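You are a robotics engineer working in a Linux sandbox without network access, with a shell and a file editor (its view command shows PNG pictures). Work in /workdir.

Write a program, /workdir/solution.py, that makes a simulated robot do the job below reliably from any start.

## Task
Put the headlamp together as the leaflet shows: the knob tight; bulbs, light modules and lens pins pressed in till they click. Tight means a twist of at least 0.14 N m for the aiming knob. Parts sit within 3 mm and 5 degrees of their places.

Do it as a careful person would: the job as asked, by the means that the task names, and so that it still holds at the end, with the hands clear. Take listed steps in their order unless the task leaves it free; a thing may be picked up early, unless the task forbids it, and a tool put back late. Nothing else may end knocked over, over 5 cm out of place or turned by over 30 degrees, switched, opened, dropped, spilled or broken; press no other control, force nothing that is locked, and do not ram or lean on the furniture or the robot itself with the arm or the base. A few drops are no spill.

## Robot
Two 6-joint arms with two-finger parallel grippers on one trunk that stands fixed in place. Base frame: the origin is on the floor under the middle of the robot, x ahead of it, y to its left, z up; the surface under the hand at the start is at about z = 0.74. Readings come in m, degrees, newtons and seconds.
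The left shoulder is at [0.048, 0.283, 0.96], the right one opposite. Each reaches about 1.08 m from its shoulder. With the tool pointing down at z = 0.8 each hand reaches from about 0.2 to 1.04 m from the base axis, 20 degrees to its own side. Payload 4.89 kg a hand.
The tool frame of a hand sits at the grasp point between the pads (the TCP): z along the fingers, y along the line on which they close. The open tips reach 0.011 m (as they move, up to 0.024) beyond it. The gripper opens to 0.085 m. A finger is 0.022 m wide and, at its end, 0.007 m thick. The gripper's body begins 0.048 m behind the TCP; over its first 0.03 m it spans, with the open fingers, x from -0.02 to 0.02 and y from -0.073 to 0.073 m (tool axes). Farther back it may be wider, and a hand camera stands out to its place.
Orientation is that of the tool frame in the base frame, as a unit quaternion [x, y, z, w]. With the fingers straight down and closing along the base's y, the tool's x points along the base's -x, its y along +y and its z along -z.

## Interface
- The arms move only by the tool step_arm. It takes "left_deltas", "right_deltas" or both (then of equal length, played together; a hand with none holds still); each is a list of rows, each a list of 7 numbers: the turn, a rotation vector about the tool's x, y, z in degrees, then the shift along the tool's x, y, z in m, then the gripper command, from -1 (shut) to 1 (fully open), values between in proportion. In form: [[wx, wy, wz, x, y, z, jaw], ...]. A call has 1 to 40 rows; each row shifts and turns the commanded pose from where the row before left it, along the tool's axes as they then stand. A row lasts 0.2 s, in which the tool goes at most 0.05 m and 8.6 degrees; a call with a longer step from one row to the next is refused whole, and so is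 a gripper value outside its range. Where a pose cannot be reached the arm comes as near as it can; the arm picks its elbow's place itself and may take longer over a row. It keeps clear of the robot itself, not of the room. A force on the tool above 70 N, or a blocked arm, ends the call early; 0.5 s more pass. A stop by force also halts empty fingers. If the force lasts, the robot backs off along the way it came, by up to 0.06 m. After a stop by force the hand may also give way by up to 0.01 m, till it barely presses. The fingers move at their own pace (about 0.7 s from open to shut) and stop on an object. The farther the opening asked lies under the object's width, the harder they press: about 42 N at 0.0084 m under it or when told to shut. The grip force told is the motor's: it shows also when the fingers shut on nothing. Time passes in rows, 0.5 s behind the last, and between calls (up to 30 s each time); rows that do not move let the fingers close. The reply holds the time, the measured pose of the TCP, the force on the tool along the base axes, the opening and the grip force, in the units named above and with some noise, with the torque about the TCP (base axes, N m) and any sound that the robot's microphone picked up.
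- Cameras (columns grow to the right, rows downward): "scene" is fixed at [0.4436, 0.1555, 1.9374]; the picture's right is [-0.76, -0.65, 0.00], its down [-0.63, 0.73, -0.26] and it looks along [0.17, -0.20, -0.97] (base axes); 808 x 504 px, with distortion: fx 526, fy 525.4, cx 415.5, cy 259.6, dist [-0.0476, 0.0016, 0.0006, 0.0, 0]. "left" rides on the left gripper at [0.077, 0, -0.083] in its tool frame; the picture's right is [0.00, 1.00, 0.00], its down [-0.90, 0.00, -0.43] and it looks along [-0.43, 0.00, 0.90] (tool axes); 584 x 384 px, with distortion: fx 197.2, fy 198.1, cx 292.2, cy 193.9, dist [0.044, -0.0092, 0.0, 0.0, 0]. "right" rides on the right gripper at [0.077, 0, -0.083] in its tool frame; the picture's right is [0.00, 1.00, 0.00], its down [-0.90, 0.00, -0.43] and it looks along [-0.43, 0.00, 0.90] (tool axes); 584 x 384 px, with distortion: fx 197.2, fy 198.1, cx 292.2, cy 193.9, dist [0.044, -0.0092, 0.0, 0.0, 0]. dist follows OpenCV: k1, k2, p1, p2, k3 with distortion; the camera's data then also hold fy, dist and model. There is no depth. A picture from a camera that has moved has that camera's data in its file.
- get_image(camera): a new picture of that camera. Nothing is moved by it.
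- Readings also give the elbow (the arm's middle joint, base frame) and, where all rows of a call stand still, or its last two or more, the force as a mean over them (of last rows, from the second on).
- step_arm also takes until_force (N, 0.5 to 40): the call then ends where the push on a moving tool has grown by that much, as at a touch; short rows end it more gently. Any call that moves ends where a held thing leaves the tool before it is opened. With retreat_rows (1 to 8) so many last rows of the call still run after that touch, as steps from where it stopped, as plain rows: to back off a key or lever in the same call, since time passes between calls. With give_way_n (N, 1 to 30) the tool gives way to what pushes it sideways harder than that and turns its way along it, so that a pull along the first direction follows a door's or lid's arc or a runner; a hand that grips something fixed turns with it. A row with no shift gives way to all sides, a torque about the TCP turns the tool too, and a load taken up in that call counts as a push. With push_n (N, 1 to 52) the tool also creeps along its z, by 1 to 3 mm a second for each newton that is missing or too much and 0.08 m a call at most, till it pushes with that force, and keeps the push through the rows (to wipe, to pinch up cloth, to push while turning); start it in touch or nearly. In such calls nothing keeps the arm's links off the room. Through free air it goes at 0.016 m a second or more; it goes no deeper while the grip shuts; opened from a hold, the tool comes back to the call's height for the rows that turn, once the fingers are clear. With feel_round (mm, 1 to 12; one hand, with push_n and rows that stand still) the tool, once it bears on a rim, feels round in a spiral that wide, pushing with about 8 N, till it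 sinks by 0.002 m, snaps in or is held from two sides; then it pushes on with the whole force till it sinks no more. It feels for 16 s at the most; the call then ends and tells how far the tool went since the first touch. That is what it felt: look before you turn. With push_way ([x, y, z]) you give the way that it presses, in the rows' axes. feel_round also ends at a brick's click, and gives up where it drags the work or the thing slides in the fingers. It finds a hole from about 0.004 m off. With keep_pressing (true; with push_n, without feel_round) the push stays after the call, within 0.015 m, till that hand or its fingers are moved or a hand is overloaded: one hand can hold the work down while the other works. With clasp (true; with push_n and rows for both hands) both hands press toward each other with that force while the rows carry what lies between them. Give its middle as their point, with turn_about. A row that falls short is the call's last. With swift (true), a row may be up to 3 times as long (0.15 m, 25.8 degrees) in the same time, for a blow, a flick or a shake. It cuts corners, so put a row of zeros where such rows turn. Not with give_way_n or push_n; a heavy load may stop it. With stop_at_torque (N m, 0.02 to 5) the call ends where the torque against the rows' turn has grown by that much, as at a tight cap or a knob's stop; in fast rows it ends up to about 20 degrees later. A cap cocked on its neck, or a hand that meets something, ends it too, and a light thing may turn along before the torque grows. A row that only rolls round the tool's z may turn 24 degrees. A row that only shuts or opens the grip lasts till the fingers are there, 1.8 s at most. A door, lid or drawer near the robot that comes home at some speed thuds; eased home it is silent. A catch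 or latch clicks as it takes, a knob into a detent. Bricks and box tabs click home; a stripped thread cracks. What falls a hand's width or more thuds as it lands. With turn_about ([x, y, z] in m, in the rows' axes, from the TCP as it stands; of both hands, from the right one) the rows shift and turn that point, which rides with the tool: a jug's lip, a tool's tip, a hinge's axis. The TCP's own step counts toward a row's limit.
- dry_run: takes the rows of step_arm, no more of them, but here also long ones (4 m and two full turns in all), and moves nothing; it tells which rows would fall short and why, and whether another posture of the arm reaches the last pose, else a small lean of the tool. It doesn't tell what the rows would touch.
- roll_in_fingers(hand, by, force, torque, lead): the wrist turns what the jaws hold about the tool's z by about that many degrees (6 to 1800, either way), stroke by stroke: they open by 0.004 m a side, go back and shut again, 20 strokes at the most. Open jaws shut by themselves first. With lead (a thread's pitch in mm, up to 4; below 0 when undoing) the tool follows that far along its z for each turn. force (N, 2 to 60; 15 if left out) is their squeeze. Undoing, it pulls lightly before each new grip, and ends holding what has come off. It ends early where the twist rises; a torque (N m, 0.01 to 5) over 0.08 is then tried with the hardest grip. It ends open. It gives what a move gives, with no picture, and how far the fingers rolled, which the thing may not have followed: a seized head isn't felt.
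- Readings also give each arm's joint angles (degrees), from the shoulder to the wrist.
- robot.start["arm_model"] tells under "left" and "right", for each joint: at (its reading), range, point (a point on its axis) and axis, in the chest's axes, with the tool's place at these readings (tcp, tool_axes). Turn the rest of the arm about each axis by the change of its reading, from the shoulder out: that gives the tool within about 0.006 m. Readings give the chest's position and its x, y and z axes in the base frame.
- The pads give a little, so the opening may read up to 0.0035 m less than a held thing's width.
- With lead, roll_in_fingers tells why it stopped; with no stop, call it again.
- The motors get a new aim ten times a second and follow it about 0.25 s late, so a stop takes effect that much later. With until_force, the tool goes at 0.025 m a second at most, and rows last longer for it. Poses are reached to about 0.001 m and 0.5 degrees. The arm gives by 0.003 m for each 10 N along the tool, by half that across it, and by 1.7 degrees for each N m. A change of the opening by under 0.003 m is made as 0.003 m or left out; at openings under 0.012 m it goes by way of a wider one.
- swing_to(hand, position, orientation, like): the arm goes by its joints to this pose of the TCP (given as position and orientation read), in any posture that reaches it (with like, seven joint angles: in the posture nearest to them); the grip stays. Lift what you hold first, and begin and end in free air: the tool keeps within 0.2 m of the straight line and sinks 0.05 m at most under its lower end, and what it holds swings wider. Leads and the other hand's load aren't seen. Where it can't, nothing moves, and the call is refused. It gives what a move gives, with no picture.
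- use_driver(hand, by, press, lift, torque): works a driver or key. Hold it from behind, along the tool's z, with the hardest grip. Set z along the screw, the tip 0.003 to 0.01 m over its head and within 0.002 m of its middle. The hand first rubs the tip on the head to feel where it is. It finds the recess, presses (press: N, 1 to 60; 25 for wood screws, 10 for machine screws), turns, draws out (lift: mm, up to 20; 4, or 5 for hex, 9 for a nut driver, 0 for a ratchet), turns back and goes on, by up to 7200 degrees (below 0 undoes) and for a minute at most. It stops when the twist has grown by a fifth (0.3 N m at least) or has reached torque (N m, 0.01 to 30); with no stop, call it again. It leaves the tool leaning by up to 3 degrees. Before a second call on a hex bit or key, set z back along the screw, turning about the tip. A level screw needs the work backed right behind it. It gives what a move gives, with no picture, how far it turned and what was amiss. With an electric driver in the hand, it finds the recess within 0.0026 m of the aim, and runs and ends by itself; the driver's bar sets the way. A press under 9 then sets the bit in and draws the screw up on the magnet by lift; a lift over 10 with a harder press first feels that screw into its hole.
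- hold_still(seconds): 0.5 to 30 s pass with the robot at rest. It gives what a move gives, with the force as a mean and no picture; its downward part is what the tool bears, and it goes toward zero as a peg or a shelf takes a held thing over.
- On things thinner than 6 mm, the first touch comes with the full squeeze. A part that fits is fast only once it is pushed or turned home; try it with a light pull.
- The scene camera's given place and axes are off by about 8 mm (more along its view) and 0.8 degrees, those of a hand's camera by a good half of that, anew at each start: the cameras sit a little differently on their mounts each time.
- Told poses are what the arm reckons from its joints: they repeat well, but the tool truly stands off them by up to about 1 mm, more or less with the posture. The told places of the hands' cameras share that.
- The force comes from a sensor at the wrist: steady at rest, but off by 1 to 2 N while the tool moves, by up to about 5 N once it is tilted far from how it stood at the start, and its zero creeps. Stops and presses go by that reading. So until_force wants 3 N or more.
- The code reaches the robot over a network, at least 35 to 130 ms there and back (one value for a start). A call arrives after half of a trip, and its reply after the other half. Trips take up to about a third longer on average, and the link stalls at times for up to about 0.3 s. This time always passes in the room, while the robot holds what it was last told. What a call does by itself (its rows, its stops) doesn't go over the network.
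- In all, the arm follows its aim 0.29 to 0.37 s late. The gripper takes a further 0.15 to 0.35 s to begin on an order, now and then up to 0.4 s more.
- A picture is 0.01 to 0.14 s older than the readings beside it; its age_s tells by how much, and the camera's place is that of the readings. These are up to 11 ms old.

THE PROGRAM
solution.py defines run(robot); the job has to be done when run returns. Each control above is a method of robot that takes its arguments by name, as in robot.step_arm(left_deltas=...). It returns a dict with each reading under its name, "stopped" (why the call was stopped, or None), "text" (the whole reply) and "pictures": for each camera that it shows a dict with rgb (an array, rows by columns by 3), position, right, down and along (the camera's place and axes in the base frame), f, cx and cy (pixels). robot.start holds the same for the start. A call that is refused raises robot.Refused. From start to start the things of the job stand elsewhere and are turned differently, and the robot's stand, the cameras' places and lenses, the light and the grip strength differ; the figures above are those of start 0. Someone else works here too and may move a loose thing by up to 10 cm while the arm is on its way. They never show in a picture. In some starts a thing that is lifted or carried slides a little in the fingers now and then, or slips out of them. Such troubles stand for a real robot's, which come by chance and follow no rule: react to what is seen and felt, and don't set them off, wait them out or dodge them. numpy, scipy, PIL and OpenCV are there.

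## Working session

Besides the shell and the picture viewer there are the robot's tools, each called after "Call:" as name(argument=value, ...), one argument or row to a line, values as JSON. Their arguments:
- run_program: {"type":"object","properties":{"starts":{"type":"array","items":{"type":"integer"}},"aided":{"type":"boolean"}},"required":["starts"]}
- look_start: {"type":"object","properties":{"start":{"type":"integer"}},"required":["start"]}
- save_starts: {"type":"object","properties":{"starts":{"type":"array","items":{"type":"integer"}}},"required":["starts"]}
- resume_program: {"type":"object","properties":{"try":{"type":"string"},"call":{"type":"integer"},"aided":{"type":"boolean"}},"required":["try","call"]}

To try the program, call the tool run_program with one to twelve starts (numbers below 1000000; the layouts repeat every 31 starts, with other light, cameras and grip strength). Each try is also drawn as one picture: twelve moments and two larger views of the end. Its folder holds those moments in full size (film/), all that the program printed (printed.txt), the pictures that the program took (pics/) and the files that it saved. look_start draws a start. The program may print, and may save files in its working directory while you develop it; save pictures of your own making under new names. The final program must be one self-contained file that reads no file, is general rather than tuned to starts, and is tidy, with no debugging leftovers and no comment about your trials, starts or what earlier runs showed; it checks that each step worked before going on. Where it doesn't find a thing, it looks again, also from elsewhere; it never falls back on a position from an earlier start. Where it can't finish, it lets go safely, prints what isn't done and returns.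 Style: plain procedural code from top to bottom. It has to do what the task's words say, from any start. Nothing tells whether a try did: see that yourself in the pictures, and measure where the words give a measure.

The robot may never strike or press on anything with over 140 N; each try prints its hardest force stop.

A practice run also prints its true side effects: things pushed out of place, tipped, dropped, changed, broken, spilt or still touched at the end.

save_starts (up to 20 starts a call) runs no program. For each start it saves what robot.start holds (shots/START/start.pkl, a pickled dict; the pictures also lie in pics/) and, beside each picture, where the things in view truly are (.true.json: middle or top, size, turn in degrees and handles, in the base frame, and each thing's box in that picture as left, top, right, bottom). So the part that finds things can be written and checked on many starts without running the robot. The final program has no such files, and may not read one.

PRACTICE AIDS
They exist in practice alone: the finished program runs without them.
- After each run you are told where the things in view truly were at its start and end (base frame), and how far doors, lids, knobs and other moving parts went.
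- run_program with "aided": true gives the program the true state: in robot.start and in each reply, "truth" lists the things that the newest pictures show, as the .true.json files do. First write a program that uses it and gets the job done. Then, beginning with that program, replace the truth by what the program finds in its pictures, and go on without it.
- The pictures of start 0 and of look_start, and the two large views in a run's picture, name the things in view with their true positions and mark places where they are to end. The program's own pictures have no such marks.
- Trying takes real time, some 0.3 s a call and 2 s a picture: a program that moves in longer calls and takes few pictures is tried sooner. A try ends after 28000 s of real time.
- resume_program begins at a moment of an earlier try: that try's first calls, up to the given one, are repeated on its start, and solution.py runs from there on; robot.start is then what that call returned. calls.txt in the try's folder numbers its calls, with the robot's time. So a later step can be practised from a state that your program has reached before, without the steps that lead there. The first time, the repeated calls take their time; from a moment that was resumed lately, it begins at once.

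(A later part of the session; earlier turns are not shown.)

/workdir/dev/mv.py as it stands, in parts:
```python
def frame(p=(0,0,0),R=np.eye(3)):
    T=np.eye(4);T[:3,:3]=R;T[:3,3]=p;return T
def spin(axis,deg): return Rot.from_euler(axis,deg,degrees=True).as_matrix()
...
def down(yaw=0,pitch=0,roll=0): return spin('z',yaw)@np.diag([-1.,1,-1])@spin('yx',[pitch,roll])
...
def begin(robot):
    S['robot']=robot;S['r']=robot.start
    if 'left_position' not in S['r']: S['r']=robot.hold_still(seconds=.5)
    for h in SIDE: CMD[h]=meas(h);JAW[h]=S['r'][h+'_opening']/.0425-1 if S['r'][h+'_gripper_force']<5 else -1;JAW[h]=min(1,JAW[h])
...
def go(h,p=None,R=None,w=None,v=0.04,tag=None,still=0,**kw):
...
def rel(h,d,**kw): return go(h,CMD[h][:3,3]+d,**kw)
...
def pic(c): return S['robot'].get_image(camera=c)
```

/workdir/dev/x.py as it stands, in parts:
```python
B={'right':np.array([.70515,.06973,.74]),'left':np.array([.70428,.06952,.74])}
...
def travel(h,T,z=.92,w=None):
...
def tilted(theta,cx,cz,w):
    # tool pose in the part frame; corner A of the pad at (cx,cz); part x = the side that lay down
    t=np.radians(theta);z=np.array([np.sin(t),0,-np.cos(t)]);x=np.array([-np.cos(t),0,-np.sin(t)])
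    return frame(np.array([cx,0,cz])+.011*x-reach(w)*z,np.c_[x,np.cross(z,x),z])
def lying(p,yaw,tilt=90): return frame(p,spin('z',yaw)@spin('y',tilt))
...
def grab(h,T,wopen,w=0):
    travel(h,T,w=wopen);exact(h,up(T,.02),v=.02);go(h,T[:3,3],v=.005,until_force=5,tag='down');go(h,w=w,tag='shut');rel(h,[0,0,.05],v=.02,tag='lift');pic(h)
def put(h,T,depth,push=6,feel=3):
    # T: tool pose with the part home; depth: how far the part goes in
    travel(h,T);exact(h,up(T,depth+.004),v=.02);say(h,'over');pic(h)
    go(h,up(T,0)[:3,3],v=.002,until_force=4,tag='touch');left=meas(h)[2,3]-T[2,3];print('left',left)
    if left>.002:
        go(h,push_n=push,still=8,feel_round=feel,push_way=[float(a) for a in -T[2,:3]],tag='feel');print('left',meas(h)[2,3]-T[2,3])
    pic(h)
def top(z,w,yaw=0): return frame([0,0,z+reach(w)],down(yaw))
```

```bash
cd /workdir; cat dev/cam.py dev/eng.py dev/g1.py dev/out.sh dev/last.sh dev/mont.py; cat runs/009_start5/printed.txt | cut -c1-260
```

```text
from kin import *
from scipy.optimize import least_squares
def camera(p,corr=np.zeros(6),mode=0):
    corr=np.r_[corr,np.zeros(10-len(corr))]
    R=np.array([p['right'],p['down'],p['along']],float).T
    u,_,vt=np.linalg.svd(R); R=u@vt
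    c=np.array(p['position'],float)
    if mode==1:
        s=p['state'];h=p['cam']; T=R@MOUNT.T
        c=np.array(s[h+'_position'])+T@[.077,0,-.0833]
    return dict(R=R@Rot.from_rotvec(corr[:3]).as_matrix(),c=c+R@corr[3:6],f=np.array([p['f'],p['fy']])+corr[6],o=np.array([p['cx'],p['cy']])+corr[7:9],k=p['dist']+np.array([corr[9],0,0,0,0]),rgb=p['rgb'])
a=np.arcsin(.4305)
MOUNT=np.array([[0,1,0],[-np.cos(a),0,-np.sin(a)],[-np.sin(a),0,np.cos(a)]]).T
def project(v,P):
    q=(P-v['c'])@v['R']; xy=q[...,:2]/np.maximum(q[...,2:],1e-3)
    r2=np.minimum((xy**2).sum(-1,keepdims=True),4.0);k=v['k'];x,y=xy[...,:1],xy[...,1:]
    d=xy*(1+k[0]*r2+k[1]*r2**2)+np.concatenate([2*k[2]*x*y+k[3]*(r2+2*x*x),k[2]*(r2+2*y*y)+2*k[3]*x*y],-1)
    return d*v['f']+v['o']
def rays(v,uv):
    K=np.array([[v['f'][0],0,v['o'][0]],[0,v['f'][1],v['o'][1]],[0,0,1]])
    xy=cv2.undistortPoints(np.array(uv,float).reshape(-1,1,2),K,np.array(v['k'],float)).reshape(-1,2)
    d=np.c_[xy,np.ones(len(xy))]@v['R'].T
    return d/np.linalg.norm(d,axis=1,keepdims=True)
def ortho(v,c,half,z,res=0.0005,yaw=0):
    # picture: up = +x, left = +y
    X,Y=np.meshgrid(np.arange(half[0],-half[0],-res),np.arange(half[1],-half[1],-res),indexing='ij')
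    cs,sn=np.cos(np.radians(yaw)),np.sin(np.radians(yaw))
    uv=project(v,np.stack([c[0]+cs*X-sn*Y,c[1]+sn*X+cs*Y,X*0+z],-1)).astype(np.float32)
    return cv2.remap(v['rgb'],uv[...,0],uv[...,1],cv2.INTER_CUBIC)
from cam import *
def frame(p=(0,0,0),R=np.eye(3)):
    T=np.eye(4);T[:3,:3]=R;T[:3,3]=p;return T
def spin(axis,deg): return Rot.from_euler(axis,deg,degrees=True).as_matrix()
def carry(T,P): return P@T[:3,:3].T+T[:3,3]
def box(x,y,z0,z1,a,b,kind='solid'): return ('box',kind,*(np.array([x,y,z0,z1,a/2,b/2])/1000))
def cone(x,y,z0,z1,a,b=None,kind='solid'): return ('cone',kind,*(np.array([x,y,z0,z1,a/2,(a if b is None else b)/2])/1000))
def depth(shape,P):
    d=np.full(P.shape[:-1],1.0)
    for form,kind,x,y,z0,z1,a,b in shape:
        X,Y,Z=P[...,0]-x,P[...,1]-y,P[...,2]
        if form=='box': e=np.maximum(abs(X)-a,abs(Y)-b)
        else: e=(np.hypot(X,Y)-a-(b-a)*np.clip((Z-z0)/(z1-z0),0,1))*(z1-z0)/np.hypot(z1-z0,b-a)
        e=np.maximum(e,np.maximum(z0-Z,Z-z1-0.05*(kind=='hole')))
        d=np.maximum(d,-e) if kind=='hole' else np.minimum(d,e)
    return d
def contour(shape,eye,counts=None,step=0.003):
    P,T,N=[],[],[]
    it=iter(counts) if counts else None
    def cnt(n):
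        n=next(it) if it else n; N.append(n); return n
    def line(p,q):
        p,q=np.array(p),np.array(q);n=cnt(max(1,int(np.linalg.norm(q-p)/step)))
        P.append(p+(np.arange(n)[:,None]+.5)/n*(q-p));T.append(np.tile((q-p)/np.linalg.norm(q-p),(n,1)))
    for form,kind,x,y,z0,z1,a,b in shape:
        if form=='box':
            c=[(x-a,y-b),(x+a,y-b),(x+a,y+b),(x-a,y+b)]
            for i in range(4):
                for z in(z0,z1): line((*c[i-1],z),(*c[i],z))
                line((*c[i],z0),(*c[i],z1))
        else:
            for r,z in((a,z0),(b,z1)):
                n=cnt(max(12,int(6.28*r/step)));t=(np.arange(n)+.5)*2*np.pi/n
                P.append(np.c_[x+r*np.cos(t),y+r*np.sin(t),z+0*t]);T.append(np.c_[-np.sin(t),np.cos(t),0*t])
            if kind!='hole':
                c=(a+(b-a)*(eye[2]-z0)/(z1-z0))/np.hypot(eye[0]-x,eye[1]-y)
                for s in(-1,1):
                    t=np.arctan2(eye[1]-y,eye[0]-x)+s*np.arccos(np.clip(c,-1,1));e=np.array([np.cos(t),np.sin(t)])
                    line((*([x,y]+a*e),z0),(*([x,y]+b*e),z1))
                    if abs(c)>1: T[-1]=T[-1]*0
    return np.concatenate(P),np.concatenate(T),N
STEPS=np.array([.0015,.003,.005,.008,.012,.017,.023,.03,.038,.047,.058,.07,.085])
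def visible(shape,P,T,eye):
    d=eye-P;d/=np.linalg.norm(d,axis=1,keepdims=True)
    ok=(depth(shape,P[:,None]+STEPS[:,None]*d[:,None]).min(1)>-0.0001)&(abs(depth(shape,P))<0.0003)&(abs(T).sum(1)>0)
    return ok
def reach(w): return np.sqrt(0.0575**2-(w/2-0.0055)**2)-0.033
def own_mask(p,v):
    m=np.zeros(p['rgb'].shape[:2],np.uint8)
    w=p['state'][p['cam']+'_opening'];e=reach(w)
    u=dict(v,R=MOUNT,c=np.array([.077,0,-.0833]))
    for s in(-1,1):
        for y0,y1,z0,z1,x in[(w/2-.006,w/2+.014,e-.04,e+.006,.016),(w/2-.006,.07,-.07,e-.034,.024)]:
            c=np.array([[a,s*b,cc] for a in(-x,x) for b in(y0,y1) for cc in(z0,z1)])
            cv2.fillConvexPoly(m,cv2.convexHull(project(u,c).astype(np.int32)),1)
    m[335:]=1
    return m
def prepare(p):
    g=(p['rgb']/255.).astype(np.float32)
    return cv2.GaussianBlur(np.sqrt(g+0.01),(0,0),0.7)
def find_edges(img,mask,uv,n,span):
    s=np.arange(-span-2,span+2.01,.5)
    t=np.c_[-n[:,1],n[:,0]]
    prof=0
    for k in(-1,0,1):
        q=(uv[:,None]+s[:,None]*n[:,None]+k*.8*t[:,None]).astype(np.float32)
        prof=prof+cv2.remap(img,q[...,0],q[...,1],cv2.INTER_CUBIC)**2/3
    g=np.linalg.norm(prof[:,2:]-prof[:,:-2],axis=2);rel=g/np.sqrt(np.linalg.norm(prof[:,1:-1],axis=2)+1e-4);s=s[1:-1]
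    peak=(g[:,1:-1]>=g[:,:-2])&(g[:,1:-1]>g[:,2:])
    w=np.sqrt(rel[:,1:-1])*peak*np.exp(-.5*(s[1:-1]/(.6*span+.5))**2)
    i=w.argmax(1)+1;a=np.arange(len(uv))
    off=s[i]+.25*(g[a,i-1]-g[a,i+1])/np.minimum(g[a,i-1]-2*g[a,i]+g[a,i+1],-1e-9)
    h,wd=mask.shape;iu=np.round(uv).astype(int)
    ok=(iu[:,0]>3)&(iu[:,0]<wd-4)&(iu[:,1]>3)&(iu[:,1]<h-4)
    ok&=mask[np.clip(iu[:,1],0,h-1),np.clip(iu[:,0],0,wd-1)]==0
    return np.clip(off,-span,span),np.clip((rel[a,i]-.012)/.03,0,1)*(w.max(1)>0)*ok
def draw(v,shape,T,im=None,scale=3,col=(0,255,0),crop=None):
    if im is None: im=cv2.resize((255*(v['rgb']/255.)**.7).astype(np.uint8)[:,:,::-1],None,fx=scale,fy=scale,interpolation=cv2.INTER_CUBIC)
    eye=carry(np.linalg.inv(T),v['c']);P,Tn,_=contour(shape,eye,step=.002);ok=visible(shape,P,Tn,eye)
    for u in (project(v,carry(T,P[ok]))+.5)*scale-.5: cv2.circle(im,tuple(int(round(a)) for a in u),0,col,-1) if abs(u).max()<1e4 else 0
    return im
def geomfit(pics,build,par,free,corr,fitcorr=(),spans=(4,3,2,1.5,1.5),mode=0,step=.003,verbose=True,intr=0):
    """build(par)-> list of (shape,T)"""
    imgs=[prepare(p) for p in pics]
    par=dict(par);corr={k:np.r_[v,np.zeros(10-len(v))] for k,v in corr.items()}
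    def unpack(x):
        q=dict(par);c=dict(corr)
        for i,k in enumerate(free): q[k]=par[k]+x[i]
        for j,h in enumerate(fitcorr): c[h]=corr[h]+x[len(free)+10*j:len(free)+10*j+10]*np.r_[[.002]*3,[.001]*3,np.array([1,1,1,.003])*intr]
        return q,c
    for span in spans:
        obs=[]
        for p,img in zip(pics,imgs):
            v=camera(p,corr[p['cam']],mode);m=own_mask(p,v)
            for k,(shape,T) in enumerate(build(par)):
                eye=carry(np.linalg.inv(T),v['c']);P,Tn,N=contour(shape,eye,step=step);ok=np.flatnonzero(visible(shape,P,Tn,eye))
                if len(ok)==0: continue
                uv=project(v,carry(T,P[ok]));t=project(v,carry(T,P[ok]+.001*Tn[ok]))-uv;t/=np.linalg.norm(t,axis=1,keepdims=True)+1e-9;n=np.c_[t[:,1],-t[:,0]]
                off,w=find_edges(img,m,uv,n,span);g=(w>0)&((carry(T,P[ok])-v['c'])@v['R'][:,2]>.03)
                if g.sum(): obs.append((p,k,eye,N,ok[g],n[g],(n*uv).sum(1)[g]+off[g],w[g]))
        def r(x):
            q,c=unpack(x);B=build(q);o=[]
            for p,k,eye,N,ok,n,tg,w in obs:
                o.append((project(camera(p,c[p['cam']],mode),carry(B[k][1],contour(B[k][0],eye,N)[0][ok]))*n).sum(1)-tg)
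            return np.concatenate(o)
        W=np.concatenate([o[-1] for o in obs]);nx=len(free)+10*len(fitcorr)
        r0=r(np.zeros(nx));J=np.array([(r(np.eye(nx)[i]*.05)-r0)/.05 for i in range(nx)]).T
        x=np.zeros(nx)
        for it in range(10):
            e=r0+J@x;w=W/(1+(e/(span/5))**2);H=J.T@(J*w[:,None])+np.eye(nx)*.05;x=x-np.linalg.solve(H,J.T@(w*e)+.05*x)
        par,corr=unpack(x)
    sd=np.sqrt(np.diag(np.linalg.inv(H)))*.5
    if verbose:
        print('n',len(e),'med',np.median(abs(e)).round(3),' '.join(f'{k}={par[k]:.2f}'+(f'(±{sd[i]:.1f})' if sd[i]>.1 else '') for i,k in enumerate(free)))
        for h in fitcorr: print(h,np.degrees(corr[h][:3]),corr[h][3:6]*1000,corr[h][6:])
    return par,corr
from eng import *
from t1 import L,C
from mont import mont
par=dict(X=705,Y=68.5,Z=740,yaw=0,ox=122,oy=246,ix=110,iy=234,rim=63,fl=36.7,bx=16,by=74,bd=26,bz=29,sd=11.5,mx=-36,my=26,mw=12.4,mt=6,ex=76,ey=70,ew=24,el=30,ecx=76,ez=58,ez0=38,pd=6.5,kx=0,ky=-138,kw=30,kl=30,kz=50,sy=-142,sdia=6,sz=65,px=140,py=296,pcy=-13,pz=8,cl=50,cz=24,cx=136)
def build(q):
    g=type('G',(),q)
    s=[box(0,g.pcy,0,g.pz,g.px,g.py),box(0,0,g.pz,g.rim,g.ox,g.oy),box(0,0,g.fl,g.rim,g.ix,g.iy,'hole'),box(0,g.ky,g.pz,g.kz,g.kw,g.kl),cone(0,g.sy,g.kz,g.sz,g.sdia),box(0,0,g.pz,g.cz,g.cx,g.cl)]
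    s=s[:2]+s[3:]+[s[2]]
    for y in(-g.by,0,g.by): s+=[cone(g.bx,y,g.bz,g.fl,g.bd,kind='hole'),cone(g.bx,y,g.bz-14,g.bz,g.sd,kind='hole')]
    for k in(-3,-1,1,3): s.append(box(g.mx,k*g.my,g.fl-12,g.fl,g.mt,g.mw,'hole'))
    for a in(-1,1):
        for b in(-1,1): s+=[box(a*g.ecx,b*g.ey,g.ez0,g.ez,g.el,g.ew),cone(a*g.ex,b*g.ey,g.ez0,g.ez,g.pd,kind='hole')]
    return [(s,frame(np.array([g.X,g.Y,g.Z])/1000,spin('z',g.yaw)))]
if __name__=='__main__':
    pics=[p for p in L if p['tag']=='housing']
    free=[k for k in par if k not in('Z','kx')]
    par,C=geomfit(pics,build,par,free,C,(),spans=(5,4,3))
    p0,C0=geomfit(pics,build,par,free,C,('left','right'),spans=(3,2,1.5,1.5))
    p1,C1=geomfit(pics,build,p0,free,C0,('left','right'),spans=(1.5,1.5),mode=1)
    pickle.dump((p0,C0),open('g1.pkl','wb'))
    mont([draw(camera(L[i],C0[L[i]['cam']]),*build(p0)[0])[150:800,400:1350] for i in(5,8,13,37)],'../view/a.png',2)
d=$(ls -d /workdir/runs/*/ | tail -1); echo $d; cut -c1-${1:-420} $d/printed.txt
# usage: last.sh cols scale crop(y0,y1,x0,x1) [which]
d=$(ls -d /workdir/runs/*/ | tail -1)
python3 - "$d" "$@" <<'P'
import sys,glob,cv2
sys.path.insert(0,'/workdir/dev')
from mont import mont
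import numpy as np
d=sys.argv[1];cols=int(sys.argv[2]);sc=float(sys.argv[3]);c=eval(sys.argv[4]) if len(sys.argv)>4 else (0,999,0,999)
f=[x for x in sorted(glob.glob(d+'pics/*.png')) if not x.split('/')[-1].startswith('000')]
if len(sys.argv)>5: f=eval('f'+sys.argv[5])
ims=[]
for x in f:
    im=cv2.imread(x)
    if 'scene' not in x: im=cv2.rotate(im[c[0]:c[1],c[2]:c[3]],cv2.ROTATE_180)
    im=(255*(im/255.)**.75).astype(np.uint8);cv2.putText(im,x.split('/')[-1][:-4],(2,10),0,.35,(0,255,255));ims.append(im)
mont(ims,'/workdir/view/a.png',cols,sc);print(len(f))
P
import sys,cv2,numpy as np
def mont(files,out,cols=2,scale=1.0):
    ims=[cv2.imread(f) if isinstance(f,str) else f for f in files]
    ims=[cv2.resize(i,None,fx=scale,fy=scale,interpolation=cv2.INTER_CUBIC if scale>1 else cv2.INTER_AREA) for i in ims]
    h=max(i.shape[0] for i in ims);w=max(i.shape[1] for i in ims)
    rows=(len(ims)+cols-1)//cols
    M=np.zeros((rows*h,cols*w,3),np.uint8)
    for k,i in enumerate(ims):
        M[k//cols*h:k//cols*h+i.shape[0],k%cols*w:k%cols*w+i.shape[1]]=i
    cv2.imwrite(out,M)
if __name__=='__main__':
    mont(sys.argv[4:],sys.argv[1],int(sys.argv[2]),float(sys.argv[3]))
travel [ 18.  36.  78. 116.  91.  33.] [ 22.  31. 121. 127. 129. -53.]
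down       t233.9 p[ 451.7 -282.7  779.6] e[ 0.2 -0.2 13.3] [-0.2  0.2 -0.1] F[-0.2, 1.1, 2.3] T[-0.01, 0.08, -0.13] w42.4 g0.1 stopped in row 4 (right hand): the force on the tool changed by as much as was asked; the commanded pose now lies on the row's line,
shut       t235.4 p[ 451.9 -282.6  779.8] e[0.2 0.1 0.2] [-0.   0.2 -0.1] F[1.0, 1.1, 1.2] T[0.0, 0.08, -0.13] w0.0 g40.9
lift       t236.7 p[ 451.6 -282.8  829.4] e[-0.1 -0.1 -0.2] [-0.   0.2 -0.1] F[1.5, 1.0, 1.1] T[0.01, 0.12, -0.17] w0.0 g40.3
travel [ 22.  23. 120. 117. 129. -53.] [ 16.  40. 140. 223. 101.  11.]
over       t244.8 p[ 527.7 -196.8  807.5] e[-0.2 -0.5  0.3] [ 0.1 -0.   0. ] F[1.9, -1.3, 1.4] T[0.11, 0.31, 0.16] w0.0 g40.4
touch      t247.2 p[ 527.4 -196.7  793.8] e[-0.5 -0.4  0.6] [ 0.1 -0.   0. ] F[1.8, -2.1, 1.4] T[0.19, 0.31, 0.24] w0.0 g40.8
left 0.0006014096307153105
open       t248.7 p[ 527.4 -196.7  793.8] e[-0.5 -0.4  0.6] [ 0.1 -0.   0. ] F[1.7, -1.7, 1.5] T[0.15, 0.31, 0.2] w36.0 g0.0
travel [ 16.  29. 141. 214. 101.  11.] [ 10.  24. 117. 141.  90.  10.]
down       t256.6 p[ 547.5 -196.3  804.5] e[ 0.3 -0.   0.5] [0.1 0.  0. ] F[0.0, -0.1, 0.1] T[0.02, -0.03, -0.01] w38.8 g0.1
shut       t258.1 p[ 546.3 -196.2  804.6] e[-0.9  0.1  0.6] [0.1 0.  0. ] F[0.2, -0.4, 0.2] T[0.07, 0.0, 0.01] w0.0 g40.2
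lift       t259.4 p[ 546.8 -196.1  854.5] e[-0.4  0.2  0.5] [0.1 0.  0. ] F[-0.1, -0.2, -0.4] T[0.04, -0.03, -0.03] w0.0 g40.0
travel [ 10.  18. 115. 133.  90.  10.] [ 24.  43.  79. 122.  90.  24.]
over       t265.4 p[669.4  -8.4 838.8] e[ 0.2 -0.1 -0.2] [-0.1  0.1  0. ] F[-0.1, 0.0, 0.4] T[0.01, -0.04, -0.01] w0.0 g40.2
touch      t267.8 p[669.2  -8.3 823.9] e[ 0.  -0.  -1.1] [-0.1  0.1  0. ] F[-0.2, 0.0, 0.0] T[0.02, -0.04, 0.0] w0.0 g39.9
left -0.0011087712549570083
press      t270.4 p[669.4  -8.8 800. ] e[  0.2  -0.5 -25. ] [-0.1  0.   0. ] F[-10.7, -6.4, 40.3] T[-0.1, 0.27, 0.01] w0.0 g40.1
open       t272.8 p[669.9  -8.7 800. ] e[0.5 0.1 0. ] [-0.1  0.1  0. ] F[-0.2, 0.0, -0.1] T[0.02, -0.04, 0.01] w36.0 g0.1
```

```bash
cd /workdir
python3 - <<'E'
import json
for f in ['scene']:
    d=json.load(open(f'shots/5/pics/000_{f}.true.json'))
    for t in (d if isinstance(d,list) else d.get('things',d)): print(t)
E
ls shots/5 shots/5/pics; tail -5 runs/008_start5/calls.txt | cut -c1-200; cat dev/t3.py dev/base0.py
```

```text
{'name': 'reflector bowl', 'centre': [0.552, 0.509, 0.758], 'size': [0.058, 0.058, 0.036], 'yaw': 137.0, 'tilt': 0, 'foot_top_z': [0.74, 0.776], 'box': [247, 223, 268, 242]}
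{'name': 'reflector bowl', 'centre': [0.821, 0.336, 0.758], 'size': [0.058, 0.058, 0.036], 'yaw': -69.0, 'tilt': 0, 'foot_top_z': [0.74, 0.776], 'box': [336, 121, 360, 145]}
{'name': 'reflector bowl', 'centre': [0.673, 0.529, 0.758], 'size': [0.058, 0.058, 0.036], 'yaw': -82.0, 'tilt': 0, 'foot_top_z': [0.74, 0.776], 'box': [249, 167, 270, 188]}
{'name': 'projector lens', 'centre': [0.715, 0.222, 0.763], 'size': [0.058, 0.058, 0.026], 'yaw': -99.0, 'tilt': 4, 'foot_top_z': [0.747, 0.779], 'box': [376, 170, 399, 195]}
{'name': 'amber cover', 'centre': [0.474, 0.222, 0.748], 'size': [0.058, 0.058, 0.015], 'yaw': 130.0, 'tilt': 0, 'foot_top_z': [0.74, 0.755], 'box': [359, 268, 384, 293]}
{'name': 'headlamp mask', 'centre': [0.53, 0.07, 0.756], 'size': [0.242, 0.118, 0.005], 'yaw': -90.0, 'tilt': 0, 'foot_top_z': [0.754, 0.759], 'box': [385, 235, 494, 299]}
{'name': 'polished headlamp lens', 'centre': [0.705, -0.255, 0.77], 'size': [0.252, 0.176, 0.033], 'yaw': -90.0, 'tilt': 0, 'foot_top_z': [0.754, 0.787], 'box': [531, 175, 644, 242]}
{'name': 'white bulb', 'centre': [0.651, 0.224, 0.75], 'size': [0.018, 0.018, 0.04], 'yaw': 44.0, 'tilt': 104, 'foot_top_z': [0.736, 0.765], 'box': [376, 203, 390, 214]}
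{'name': 'white bulb', 'centre': [0.472, 0.433, 0.748], 'size': [0.018, 0.018, 0.04], 'yaw': -103.0, 'tilt': 96, 'foot_top_z': [0.736, 0.761], 'box': [275, 263, 291, 276]}
{'name': 'amber bulb', 'centre': [0.805, 0.047, 0.748], 'size': [0.018, 0.018, 0.04], 'yaw': -108.0, 'tilt': 96, 'foot_top_z': [0.736, 0.761], 'box': [456, 154, 471, 165]}
{'name': 'running light module', 'centre': [0.449, -0.305, 0.747], 'size': [0.026, 0.014, 0.048], 'yaw': 174.0, 'tilt': 90, 'foot_top_z': [0.74, 0.754], 'box': [584, 319, 606, 332]}
{'name': 'running light module', 'centre': [0.615, 0.068, 0.747], 'size': [0.026, 0.014, 0.048], 'yaw': -144.0, 'tilt': 90, 'foot_top_z': [0.74, 0.754], 'box': [435, 225, 455, 241]}
{'name': 'running light module', 'centre': [0.441, -0.228, 0.747], 'size': [0.026, 0.014, 0.048], 'yaw': 133.0, 'tilt': 90, 'foot_top_z': [0.74, 0.754], 'box': [551, 312, 571, 333]}
{'name': 'running light module', 'centre': [0.447, -0.147, 0.747], 'size': [0.026, 0.014, 0.048], 'yaw': -97.0, 'tilt': 90, 'foot_top_z': [0.74, 0.754], 'box': [520, 305, 535, 327]}
{'name': 'lens pin', 'centre': [0.844, -0.224, 0.748], 'size': [0.016, 0.016, 0.031], 'yaw': -14.0, 'tilt': 90, 'foot_top_z': [0.74, 0.756], 'box': [570, 154, 578, 167]}
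{'name': 'lens pin', 'centre': [0.582, -0.129, 0.748], 'size': [0.016, 0.016, 0.031], 'yaw': -95.0, 'tilt': 90, 'foot_top_z': [0.74, 0.756], 'box': [519, 254, 533, 260]}
shots/5:
pics
start.pkl

shots/5/pics:
000_left.json
000_left.png
000_left.true.json
000_right.json
000_right.png
000_right.true.json
000_scene.json
000_scene.png
000_scene.true.json
26 170.0 s get_image
27 209.9 s roll_in_fingers
28 209.9 s get_image
29 223.5 s roll_in_fingers
30 223.6 s get_image
from eng import *
from mont import mont
import g1
L=pickle.load(open('../runs/005_start5/log.pkl','rb'))+pickle.load(open('../runs/006_start5/log.pkl','rb'))
def side(p,C,c,half,res):
    """picture on the plane through c that faces the camera"""
    v=camera(p,C[p['cam']]);d=c-v['c'];d/=np.linalg.norm(d);r=np.cross(d,UP);r/=np.linalg.norm(r);u=np.cross(r,d)
    A,B=np.meshgrid(np.arange(-half,half,res),np.arange(half,-half,-res))
    uv=project(v,c+A[...,None]*r+B[...,None]*u).astype(np.float32)
    im=cv2.remap(v['rgb'],uv[...,0],uv[...,1],cv2.INTER_CUBIC)
    im=(255*(im/255.)**0.7).astype(np.uint8)[:,:,::-1].copy()
    cv2.putText(im,'%.0f'%np.degrees(np.arccos(-d[2])),(3,14),0,.5,(0,0,255));return im
if __name__=='__main__':
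    p0,C=pickle.load(open('g1.pkl','rb'))
    p0.update(my=26,mx=-36,mw=12.4,mt=6.2,sd=12.6,sdia=6,sz=62,bx=17)
    pics=[p for p in L if p['tag']=='housing']
    p0,C=geomfit(pics,g1.build,p0,[k for k in p0 if k not in('Z','kx')],C,('left','right'),spans=(2,1.5,1.5))
    pickle.dump((p0,C),open('g1.pkl','wb'))
    print([(i,p['tag']) for i,p in enumerate(L) if i>50])
    ims=[]
    for ids,c,half in [((55,56,57,58),[.472,.433,.748],.03),((59,61,62,63),[.474,.222,.748],.04),((65,66,69,70),None,.04),((71,72,73,74),[.715,.222,.763],.04),((81,82,83,84),[.455,-.09,.75],.03),((85,86,87,88),[.449,-.305,.747],.035),((89,90,91,92),[.582,-.129,.748],.025)]:
        for i in ids:
            cc=c if c and i!=63 else ([.552,.509,.758] if i<67 else [.673,.529,.758])
            ims.append(side(L[i],C,np.array(cc)-[.0004,.0014,0],half,half/110)[:220,:220])
    mont(ims,'../view/a.png',8)
import numpy as np, cv2, pickle, time
from scipy.spatial.transform import Rotation as Rot
np.set_printoptions(precision=4,suppress=True,linewidth=160)
S={}
def upd(r):
    S['r']=r; return r
def pose(h):
    r=S['r']; return np.array(r[h+'_position'],float),Rot.from_quat(r[h+'_orientation']).as_matrix()
def down(yaw=0,pitch=0,roll=0):
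    return Rot.from_euler('z',yaw,degrees=True).as_matrix()@np.diag([-1.,1,-1])@Rot.from_euler('yx',[pitch,roll],degrees=True).as_matrix()
def rows_to(p0,R0,p1,R1,jaw,v=0.04,w=8.0):
    rv=Rot.from_matrix(R0.T@R1).as_rotvec()
    n=max(1,int(np.ceil(max(np.linalg.norm(p1-p0)/v,np.degrees(np.linalg.norm(rv))/w))))
    rows=[];R=R0
    for i in range(n):
        rows.append([*np.degrees(rv/n),*(R.T@(p1-p0)/n),jaw]); R=R@Rot.from_rotvec(rv/n).as_matrix()
    return [[float(x) for x in r] for r in rows]
def go(h,p,R=None,jaw=None,v=0.04,**kw):
    p0,R0=pose(h)
    if R is None:R=R0
    if jaw is None: jaw=S.get('jaw'+h,1.0)
    S['jaw'+h]=jaw
    rows=rows_to(p0,R0,np.array(p,float),R,jaw,v)
    for i in range(0,len(rows),40):
        r=upd(S['robot'].step_arm(**{h+'_deltas':rows[i:i+40]},**kw))
        if r['stopped']: print('stopped',r['stopped']);break
    p1,R1=pose(h)
    if S.get('loud'): print(h,'go',np.array(p),'err',(p1-p)*1000,np.degrees(Rot.from_matrix(R.T@R1).magnitude()).round(2),'F',r[h+'_contact_force'],'t',r['time_s'],list(r['pictures']))
    return r
def snap(c,name):
    r=S['robot'].get_image(camera=c)
    pickle.dump(r,open(name+'.pkl','wb'))
    return r
```

```bash
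cd /workdir; cat > dev/e7.py <<'E'
def press(h,n=24,step=.0005,f=40):
    for i in range(n):
        r=go(h,CMD[h][:3,3]-[0,0,step*2],v=step,tag='p%d'%i)
        if r[h+'_contact_force'][2]>f or 'click' in r['text']: break
def run(robot):
    begin(robot);h='right';rel(h,[0,0,.08])
    G=tilted(45,.0055,.014,.026)
    grab(h,lying([.447,-.1475,.747],173)@G,.040)
    H=frame(B[h]+[-.158,-.266,.016+.014])
    put(h,H@G,.010)
    go(h,w=.036,tag='open');rel(h,[0,0,.05],v=.02);pic(h)
    G=top(.010,.026)
    grab(h,H@G,.038)
    put(h,frame(B[h]+[-.036,-.078,.037+.014])@G,.010,push=5)
    press(h)
    go(h,w=.036,tag='open');rel(h,[0,0,.05],v=.02);pic(h)
    travel(h,frame([.45,-.45,.95],down()),z=.95)
    h='left'
    G=tilted(45,.0055,.010,.013)
    grab(h,lying([.4718,.4321,.748],-42,96)@G,.030)
    H=frame(B[h]+[-.060,.290,.018+.008],spin('z',-20))
    put(h,H@G,.012)
    go(h,w=.026,tag='open');rel(h,[0,0,.05],v=.02);pic(h)
    G=top(.003,.013)
    grab(h,frame(H[:3,3])@G,.028)
    put(h,frame(B[h]+[.017,.074,.029+.008])@G,.012,push=5)
    press(h)
    go(h,w=.026,tag='open');rel(h,[0,0,.05],v=.02);pic(h)
E
cat dev/kin.py dev/mv.py dev/x.py dev/e7.py > solution.py
```

```text
(no output)
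```

Call:
resume_program(
  try="008_start5",
  call=29,
)

```text
start 5: the program ran to its end; ended at 412 s after 126 calls; force stops 0; side effects: none; picture: runs/010_start5/film.png
truly, at the start (base frame, m): reflector bowl middle [0.552, 0.509, 0.758], turned 137.0 degrees; reflector bowl middle [0.821, 0.336, 0.758], turned -69.0 degrees; reflector bowl middle [0.673, 0.529, 0.758], turned -82.0 degrees; projector lens middle [0.715, 0.222, 0.763], turned -99.0 degrees; amber cover middle [0.474, 0.222, 0.748], turned 130.0 degrees; headlamp mask middle [0.53, 0.07, 0.756], turned -90.0 degrees; polished headlamp lens middle [0.705, -0.255, 0.77], turned -90.0 degrees; white bulb middle [0.651, 0.224, 0.75], turned 44.0 degrees; white bulb middle [0.472, 0.433, 0.748], turned -103.0 degrees; amber bulb middle [0.805, 0.047, 0.748], turned -108.0 degrees; running light module middle [0.449, -0.305, 0.747], turned 174.0 degrees; running light module middle [0.615, 0.068, 0.747], turned -144.0 degrees; running light module middle [0.441, -0.228, 0.747], turned 133.0 degrees; running light module middle [0.447, -0.147, 0.747], turned -97.0 degrees; lens pin middle [0.844, -0.224, 0.748], turned -14.0 degrees; lens pin middle [0.582, -0.129, 0.748], turned -95.0 degrees
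truly, at the end (base frame, m): reflector bowl middle [0.821, 0.336, 0.758], turned -69.0 degrees; reflector bowl middle [0.673, 0.529, 0.758], turned -82.0 degrees; projector lens middle [0.715, 0.222, 0.763], turned -99.0 degrees; amber cover middle [0.474, 0.222, 0.748], turned 130.0 degrees; headlamp mask middle [0.53, 0.07, 0.756], turned -90.0 degrees; polished headlamp lens middle [0.705, -0.255, 0.77], turned -90.0 degrees; white bulb middle [0.651, 0.224, 0.75], turned 44.0 degrees; white bulb middle [0.472, 0.433, 0.748], turned -103.0 degrees; amber bulb middle [0.805, 0.047, 0.748], turned -108.0 degrees; running light module middle [0.449, -0.305, 0.747], turned 174.0 degrees; running light module middle [0.615, 0.068, 0.747], turned -144.0 degrees; running light module middle [0.441, -0.228, 0.747], turned 133.0 degrees; running light module middle [0.67, -0.009, 0.79], turned 90.0 degrees; lens pin middle [0.844, -0.224, 0.748], turned -14.0 degrees; lens pin middle [0.582, -0.129, 0.748], turned -95.0 degrees; lens pin middle [0.433, -0.022, 0.748], turned -113.0 degrees
, -0.04, 0.0] w0.0 g40.6
p5         t382.3 p[721.  144.1 798.6] e[-0.3  0.6  0.1] [ 0.  -0.1  0. ] F[-0.1, -0.1, 0.4] T[0.02, -0.03, -0.01] w0.0 g40.7
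p6         t383.6 p[720.9 144.1 797.7] e[-0.4  0.6  0.2] [ 0.  -0.1  0. ] F[-0.2, 0.0, 0.8] T[0.0, -0.04, 0.0] w0.0 g40.3
p7         t384.9 p[721.1 144.3 796.6] e[-0.2  0.8  0.1] [ 0.  -0.1  0. ] F[-0.6, -0.1, 0.5] T[0.0, -0.09, 0.0] w0.0 g39.8
p8         t386.2 p[720.9 144.1 795.7] e[-0.4  0.6  0.2] [ 0.  -0.1  0. ] F[-0.3, 0.2, 0.4] T[-0.02, -0.06, 0.0] w0.0 g39.8
p9         t387.6 p[720.9 144.1 795.7] e[-0.4  0.6  1.2] [ 0.  -0.1  0. ] F[-0.1, -0.1, 0.4] T[0.02, -0.02, 0.0] w0.0 g39.9
p10        t388.9 p[720.9 144.3 794.7] e[-0.4  0.8  1.2] [ 0.  -0.1  0. ] F[-0.2, -0.2, 0.5] T[0.04, -0.04, 0.01] w0.0 g40.1
p11        t390.2 p[721.1 143.9 793.7] e[-0.2  0.4  1.2] [ 0.  -0.1  0. ] F[-0.1, -0.4, 0.4] T[0.02, -0.05, 0.01] w0.0 g40.7
p12        t391.5 p[721.  144.2 792.8] e[-0.3  0.7  1.3] [ 0.  -0.1  0. ] F[0.5, -0.7, 1.7] T[0.02, -0.06, 0.02] w0.0 g40.0
p13        t392.8 p[721.  144.1 792.4] e[-0.3  0.6  1.9] [ 0.  -0.1  0. ] F[0.0, -0.4, 3.2] T[0.03, 0.02, 0.04] w0.0 g40.5
p14        t394.1 p[721.  144.1 792.4] e[-0.3  0.6  2.9] [ 0.  -0.1  0. ] F[-1.0, 0.0, 5.1] T[0.02, -0.01, 0.01] w0.0 g39.8
p15        t395.5 p[721.  144.1 792.4] e[-0.3  0.6  3.9] [ 0.  -0.1  0. ] F[-1.5, 0.3, 7.4] T[0.01, 0.04, 0.01] w0.0 g40.0
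p16        t396.8 p[721.  144.1 792.4] e[-0.3  0.6  4.9] [ 0.  -0.1  0. ] F[-2.2, 0.4, 9.4] T[0.02, 0.05, 0.02] w0.0 g40.5
p17        t398.1 p[721.  144.1 792.4] e[-0.3  0.6  5.9] [ 0.  -0.1  0. ] F[-3.0, 0.3, 11.8] T[0.09, 0.04, 0.02] w0.0 g39.8
p18        t399.4 p[721.  144.1 792.4] e[-0.3  0.6  6.9] [ 0.  -0.1  0. ] F[-2.5, 0.4, 11.6] T[0.06, 0.11, 0.02] w0.0 g40.7
p19        t400.7 p[721.  144.1 792.4] e[-0.3  0.6  7.9] [ 0.  -0.1  0. ] F[-3.5, 0.4, 13.5] T[0.08, 0.08, 0.04] w0.0 g40.0
p20        t402.0 p[721.  144.1 792.4] e[-0.3  0.6  8.9] [ 0.  -0.1  0. ] F[-4.0, 0.7, 16.0] T[0.1, 0.12, 0.03] w0.0 g40.0
p21        t403.4 p[721.  144.1 792.4] e[-0.3  0.6  9.9] [ 0.  -0.1  0. ] F[-4.5, 0.8, 17.8] T[0.11, 0.16, 0.02] w0.0 g39.9
p22        t404.7 p[721.  144.1 792.4] e[-0.3  0.6 10.9] [ 0.  -0.1  0. ] F[-5.2, 1.2, 19.9] T[0.08, 0.15, 0.02] w0.0 g40.4
p23        t406.0 p[721.  144.1 792.4] e[-0.3  0.6 11.9] [ 0.  -0.1  0. ] F[-5.9, 1.7, 22.2] T[0.06, 0.16, 0.01] w0.0 g40.1
open       t409.8 p[721.6 143.6 794.2] e[ 0.3  0.1 13.7] [-0.2  0.  -0.1] F[-1.0, 0.2, 6.6] T[0.02, 0.05, 0.0] w25.2 g0.0
```

```bash
cd /workdir; sh dev/out.sh 330 | head -75; sh dev/last.sh 5 1.2 "(130,384,170,420)"
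```

```text
/workdir/runs/010_start5/
travel [ 18.  36.  78. 116.  91.  33.] [  35.   44.  143.  224.  118. -148.]
down       t237.1 p[ 423.8 -143.8  766.3] e[-0.2  0.9  0. ] [ 0.1 -0.  -0.2] F[2.3, -1.4, 1.8] T[0.13, 0.41, 0.14] w38.4 g0.0
shut       t238.6 p[ 423.9 -143.8  766.1] e[-0.1  0.9 -0.2] [ 0.1 -0.  -0.2] F[1.7, -1.7, 1.6] T[0.16, 0.32, 0.17] w26.0 g50.0
lift       t239.9 p[ 423.7 -144.2  816.2] e[-0.3  0.5 -0.1] [ 0.1  0.1 -0.2] F[1.3, -1.6, 1.1] T[0.16, 0.24, 0.14] w26.0 g50.0
travel [  35.   32.  145.  214.  118. -148.] [ 16.  40. 140. 223. 101.  11.]
over       t250.7 p[ 527.6 -197.1  807.9] e[-0.3 -0.8  0.7] [ 0.2 -0.3 -0.2] F[1.5, -2.2, 1.6] T[0.19, 0.32, 0.25] w26.0 g49.4
touch      t253.1 p[ 527.6 -197.1  794.1] e[-0.3 -0.8  0.9] [ 0.3 -0.3 -0.1] F[1.6, -2.0, 1.4] T[0.17, 0.3, 0.23] w26.0 g50.0
left 0.0009014096307153885
open       t254.5 p[ 527.6 -197.1  794.1] e[-0.3 -0.8  0.9] [ 0.2  0.2 -0.2] F[1.7, -2.2, 1.8] T[0.2, 0.34, 0.26] w36.0 g0.0
travel [ 16.  29. 141. 214. 101.  11.] [ 10.  24. 117. 141.  90.  10.]
down       t263.4 p[ 546.9 -196.   803.9] e[-0.2  0.3 -0.1] [ 0.   0.  -0.2] F[0.0, -0.1, -0.4] T[0.02, -0.02, 0.02] w38.8 g0.2
shut       t264.9 p[ 546.9 -196.   803.9] e[-0.2  0.3 -0.1] [ 0.1  0.  -0.2] F[0.0, -0.4, 0.0] T[0.08, -0.02, 0.02] w26.0 g49.7
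lift       t266.2 p[ 546.8 -196.   854.3] e[-0.4  0.3  0.3] [ 0.   0.1 -0.2] F[-0.2, -0.2, -0.3] T[0.03, -0.04, -0.02] w26.0 g49.9
travel [ 10.  18. 115. 133.  90.  10.] [ 24.  43.  79. 122.  90.  24.]
over       t272.1 p[669.9  -8.8 839.1] e[ 0.8 -0.5  0.1] [ 0.   0.  -0.2] F[0.0, -0.4, 0.3] T[0.08, -0.02, 0.01] w26.0 g49.4
touch      t274.1 p[669.5  -8.5 831.6] e[ 0.3 -0.2  6.6] [ 0.1  0.  -0.2] F[0.7, 0.6, -1.4] T[0.02, 0.0, 0.0] w26.0 g49.9 stopped in row 7 (right hand): the force on the tool changed by as much as was asked; the commanded pose now lies on the row's line, as far along as the tool got
left 0.006591228745043032
feel       t291.4 p[669.8  -8.4 830.9] e[ 0.3  0.1 -0.7] [0.3 0.6 0.2] F[-5.0, 5.2, 5.1] T[0.27, 0.21, -0.03] w26.0 g50.0 the right tool went since the first touch: [0.0002, 0.0002, -0.0009]
left 0.005891228745042998
p0         t292.8 p[670.2  -8.5 830.9] e[ 0.4 -0.1  1. ] [0.3 0.8 0.2] F[-6.4, 4.9, 6.9] T[0.27, 0.34, -0.03] w26.0 g49.6
p1         t294.1 p[670.1  -8.6 830.9] e[ 0.3 -0.2  2. ] [0.3 0.6 0.2] F[-5.3, 5.6, 8.8] T[0.27, 0.28, -0.03] w26.0 g49.7
p2         t295.4 p[670.2  -9.  829.8] e[ 0.4 -0.6  1.9] [0.3 0.6 0.2] F[-5.3, 4.4, 9.0] T[0.26, 0.25, -0.03] w26.0 g49.7
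p3         t296.8 p[670.2  -8.9 829.8] e[ 0.4 -0.5  2.9] [0.2 0.5 0.1] F[-5.2, 2.9, 11.0] T[0.19, 0.27, -0.03] w26.0 g50.0
p4         t298.1 p[670.2  -8.8 829.7] e[ 0.4 -0.4  3.8] [0.1 0.6 0.1] F[-5.9, 2.4, 12.9] T[0.16, 0.25, -0.02] w26.0 g49.7
p5         t299.4 p[670.1  -8.8 829.1] e[ 0.3 -0.4  4.2] [0.1 0.6 0.1] F[-5.6, 2.0, 14.1] T[0.18, 0.33, -0.03] w26.0 g49.8
p6         t300.7 p[670.2  -8.8 829.1] e[ 0.4 -0.4  5.2] [0.1 0.6 0.1] F[-6.2, 2.1, 15.2] T[0.15, 0.31, -0.03] w26.0 g49.6
p7         t302.0 p[670.2  -8.8 829.1] e[ 0.4 -0.4  6.2] [0.1 0.6 0.1] F[-6.4, 1.8, 17.3] T[0.12, 0.36, -0.04] w26.0 g49.8
p8         t303.3 p[670.4  -8.8 829. ] e[ 0.6 -0.4  7.1] [0.1 0.6 0.1] F[-6.9, 1.5, 19.1] T[0.12, 0.38, -0.03] w26.0 g49.7
p9         t304.6 p[670.3  -8.7 827.9] e[ 0.5 -0.3  7. ] [0.  0.6 0.1] F[-6.8, 1.8, 18.7] T[0.1, 0.36, -0.03] w26.0 g49.8
p10        t305.9 p[670.4  -8.7 827.8] e[ 0.6 -0.3  7.9] [0.  0.6 0.1] F[-7.0, 1.7, 19.2] T[0.09, 0.39, -0.03] w26.0 g49.8
p11        t307.2 p[670.4  -8.7 827.8] e[ 0.6 -0.3  8.9] [0.  0.6 0.1] F[-7.1, 1.2, 21.7] T[0.1, 0.44, -0.04] w26.0 g49.5
p12        t308.6 p[670.5  -8.6 827.7] e[ 0.7 -0.2  9.8] [0.  0.6 0.1] F[-7.9, 0.9, 23.7] T[0.1, 0.44, -0.02] w26.0 g49.6
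p13        t309.9 p[670.6  -8.6 827.7] e[ 0.8 -0.2 10.8] [0.  0.6 0.1] F[-8.2, 0.4, 25.4] T[0.12, 0.44, -0.02] w26.0 g49.6
p14        t311.2 p[670.7  -8.6 827.6] e[ 0.9 -0.2 11.7] [0.  0.6 0.1] F[-8.0, 0.8, 25.7] T[0.08, 0.44, -0.02] w26.0 g49.8
p15        t312.5 p[670.8  -8.6 827.6] e[ 1.  -0.2 12.7] [0.  0.6 0.2] F[-8.3, 0.5, 27.5] T[0.05, 0.53, -0.03] w26.0 g50.1
p16        t313.8 p[670.9  -8.7 827.3] e[ 1.1 -0.3 13.4] [0.  0.6 0.2] F[-9.3, 0.2, 29.6] T[0.06, 0.51, -0.02] w26.0 g49.8
p17        t315.1 p[670.7  -8.7 827.3] e[ 0.9 -0.3 14.4] [0.  0.5 0.1] F[-7.7, 0.2, 31.1] T[0.11, 0.43, -0.02] w26.0 g49.0
p18        t316.4 p[670.8  -8.5 823.8] e[ 1.  -0.1 11.9] [0.  0.5 0.2] F[-8.9, 1.0, 27.2] T[0.01, 0.39, -0.01] w26.0 g49.8 heard: snap
p19        t317.8 p[670.7  -8.5 823.8] e[ 0.9 -0.1 12.9] [-0.1  0.5  0.2] F[-9.0, 0.9, 27.8] T[-0.04, 0.39, 0.0] w26.0 g50.1
p20        t319.1 p[670.7  -8.5 823.8] e[ 0.9 -0.1 13.9] [-0.1  0.5  0.2] F[-9.9, 0.5, 30.1] T[-0.04, 0.34, -0.01] w26.0 g49.9
p21        t320.4 p[670.7  -8.5 823.8] e[ 0.9 -0.1 14.9] [-0.1  0.3  0.2] F[-10.1, -0.4, 32.3] T[0.04, 0.39, 0.0] w26.0 g50.1
p22        t321.7 p[670.7  -8.5 823.8] e[ 0.9 -0.1 15.9] [0.  0.3 0.2] F[-10.6, 2.5, 33.9] T[-0.05, 0.42, -0.01] w26.0 g49.5
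p23        t323.0 p[670.7  -8.5 823.8] e[ 0.9 -0.1 16.9] [0.  0.3 0.2] F[-11.4, -0.7, 36.3] T[0.0, 0.39, -0.02] w26.0 g50.0
open       t325.2 p[670.6  -8.5 823.8] e[ 0.8 -0.1 16.9] [0.  0.5 0.2] F[0.3, -0.3, 0.2] T[0.06, 0.02, 0.0] w35.6 g0.1
travel [ 24.  41.  77. 118.  90.  24.] [-24. -11. 129. 118.  90. -24.]
travel [-53. -13. 115. 102.  90. -53.] [ -1.  37. 106. 101. 122. -30.]
down       t339.0 p[487.8 417.5 781.9] e[ 0.  -0.2 16.5] [ 0.3 -0.   0.2] F[0.4, 0.0, 4.2] T[-0.37, -0.32, 0.09] w29.5 g0.0 stopped in row 3 (left hand): the force on the tool changed by as much as was asked; the commanded pose now lies on the row's line, as far along as the tool got
shut       t340.5 p[487.7 417.6 781.9] e[-0.1  0.1  0. ] [0.3 0.  0.1] F[0.7, 0.0, 3.6] T[-0.31, -0.3, 0.08] w0.0 g39.8
lift       t341.8 p[487.4 417.4 831.7] e[-0.4 -0.1 -0.2] [ 0.2 -0.1  0.1] F[0.8, 0.0, 3.4] T[-0.32, -0.25, 0.07] w0.0 g39.9
travel [ -1.  30. 105.  92. 122. -30.] [-20.  40. 136. 213.  63. -31.]
over       t349.6 p[625.6 365.8 801.6] e[-0.3 -0.4  0.1] [ 0.1 -0.2 -0. ] F[0.2, 0.4, -1.2] T[-0.05, -0.07, -0.1] w0.0 g40.1
touch      t352.2 p[626.1 365.9 785. ] e[ 0.2 -0.3 -0.5] [ 0.1 -0.3  0. ] F[0.7, 0.2, -1.5] T[-0.05, -0.06, -0.1] w0.0 g39.9
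left -0.0005397923263948945
open       t353.7 p[626.1 365.9 785. ] e[ 0.2 -0.3 -0.5] [ 0.1 -0.3  0. ] F[0.7, 0.4, -1.5] T[-0.07, -0.06, -0.12] w26.0 g0.0
travel [-20.  30. 137. 204.  63. -31.] [ -7.  30. 109. 138.  90.  -7.]
down       t363.3 p[643.4 359.3 794. ] e[-0.9 -0.2  0.5] [ 0.  -0.1  0. ] F[-0.6, -0.4, 0.7] T[0.04, -0.09, 0.0] w28.8 g0.0
shut       t364.6 p[643.4 359.2 794. ] e[-0.9 -0.3  0.5] [ 0.  -0.1  0. ] F[-0.5, -0.2, 1.3] T[0.01, -0.08, -0.01] w0.0 g40.3
lift       t365.9 p[643.8 359.1 844.2] e[-0.5 -0.4  0.7] [ 0.  -0.1  0. ] F[-0.2, 0.2, 0.5] T[-0.03, -0.03, 0.0] w0.0 g39.9
travel [ -7.  25. 107. 132.  90.  -7.] [ 12.  42.  83. 126.  90.  12.]
over       t371.8 p[721.  144.2 820.7] e[-0.3  0.7  0.2] [ 0.  -0.1  0. ] F[-0.3, -0.7, -0.1] T[0.11, -0.07, 0.0] w0.0 g39.6
touch      t374.4 p[721.  144.2 804.3] e[-0.3  0.7 -0.2] [ 0.  -0.1  0. ] F[-0.1, 0.0, 0.7] T[0.0, -0.04, -0.02] w0.0 g40.1
left -0.00019130369021036486
p0         t375.7 p[720.9 144.1 803.2] e[-0.4  0.6 -0.3] [ 0.  -0.1  0. ] F[0.0, 0.1, 0.4] T[-0.01, -0.02, -0.02] w0.0 g40.5
p1         t377.1 p[720.9 144.2 802.3] e[-0.4  0.7 -0.2] [ 0.  -0.1  0. ] F[0.3, 0.0, 0.8] T[0.0, 0.04, -0.01] w0.0 g40.2
p2         t378.4 p[721.  143.9 801.3] e[-0.3  0.4 -0.2] [ 0.  -0.1  0. ] F[-0.1, 0.1, 1.0] T[0.0, -0.03, -0.01] w0.0 g40.2
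p3         t379.7 p[721.  144.2 800.3] e[-0.3  0.7 -0.2] [ 0.  -0.1  0. ] F[-0.3, 0.1, 0.6] T[-0.02, -0.04, 0.0] w0.0 g39.7
p4         t381.0 p[721.  144.2 799.4] e[-0.3  0.7 -0.1] [ 0.  -0.1  0. ] F[-0.3, 0.3, 0.5] T[-0.05, -0.04, 0.0] w0.0 g40.6
p5         t382.3 p[721.  144.1 798.6] e[-0.3  0.6  0.1] [ 0.  -0.1  0. ] F[-0.1, -0.1, 0.4] T[0.02, -0.03, -0.01] w0.0 g40.7
p6         t383.6 p[720.9 144.1 797.7] e[-0.4  0.6  0.2] [ 0.  -0.1  0. ] F[-0.2, 0.0, 0.8] T[0.0, -0.04, 0.0] w0.0 g40.3
p7         t384.9 p[721.1 144.3 796.6] e[-0.2  0.8  0.1] [ 0.  -0.1  0. ] F[-0.6, -0.1, 0.5] T[0.0, -0.09, 0.0] w0.0 g39.8
p8         t386.2 p[720.9 144.1 795.7] e[-0.4  0.6  0.2] [ 0.  -0.1  0. ] F[-0.3, 0.2, 0.4] T[-0.02, -0.06, 0.0] w0.0 g39.8
p9         t387.6 p[720.9 144.1 795.7] e[-0.4  0.6  1.2] [ 0.  -0.1  0. ] F[-0.1, -0.1, 0.4] T[0.02, -0.02, 0.0] w0.0 g39.9
p10        t388.9 p[720.9 144.3 794.7] e[-0.4  0.8  1.2] [ 0.  -0.1  0. ] F[-0.2, -0.2, 0.5] T[0.04, -0.04, 0.01] w0.0 g40.1
p11        t390.2 p[721.1 143.9 793.7] e[-0.2  0.4  1.2] [ 0.  -0.1  0. ] F[-0.1, -0.4, 0.4] T[0.02, -0.05, 0.01] w0.0 g40.7
16
```

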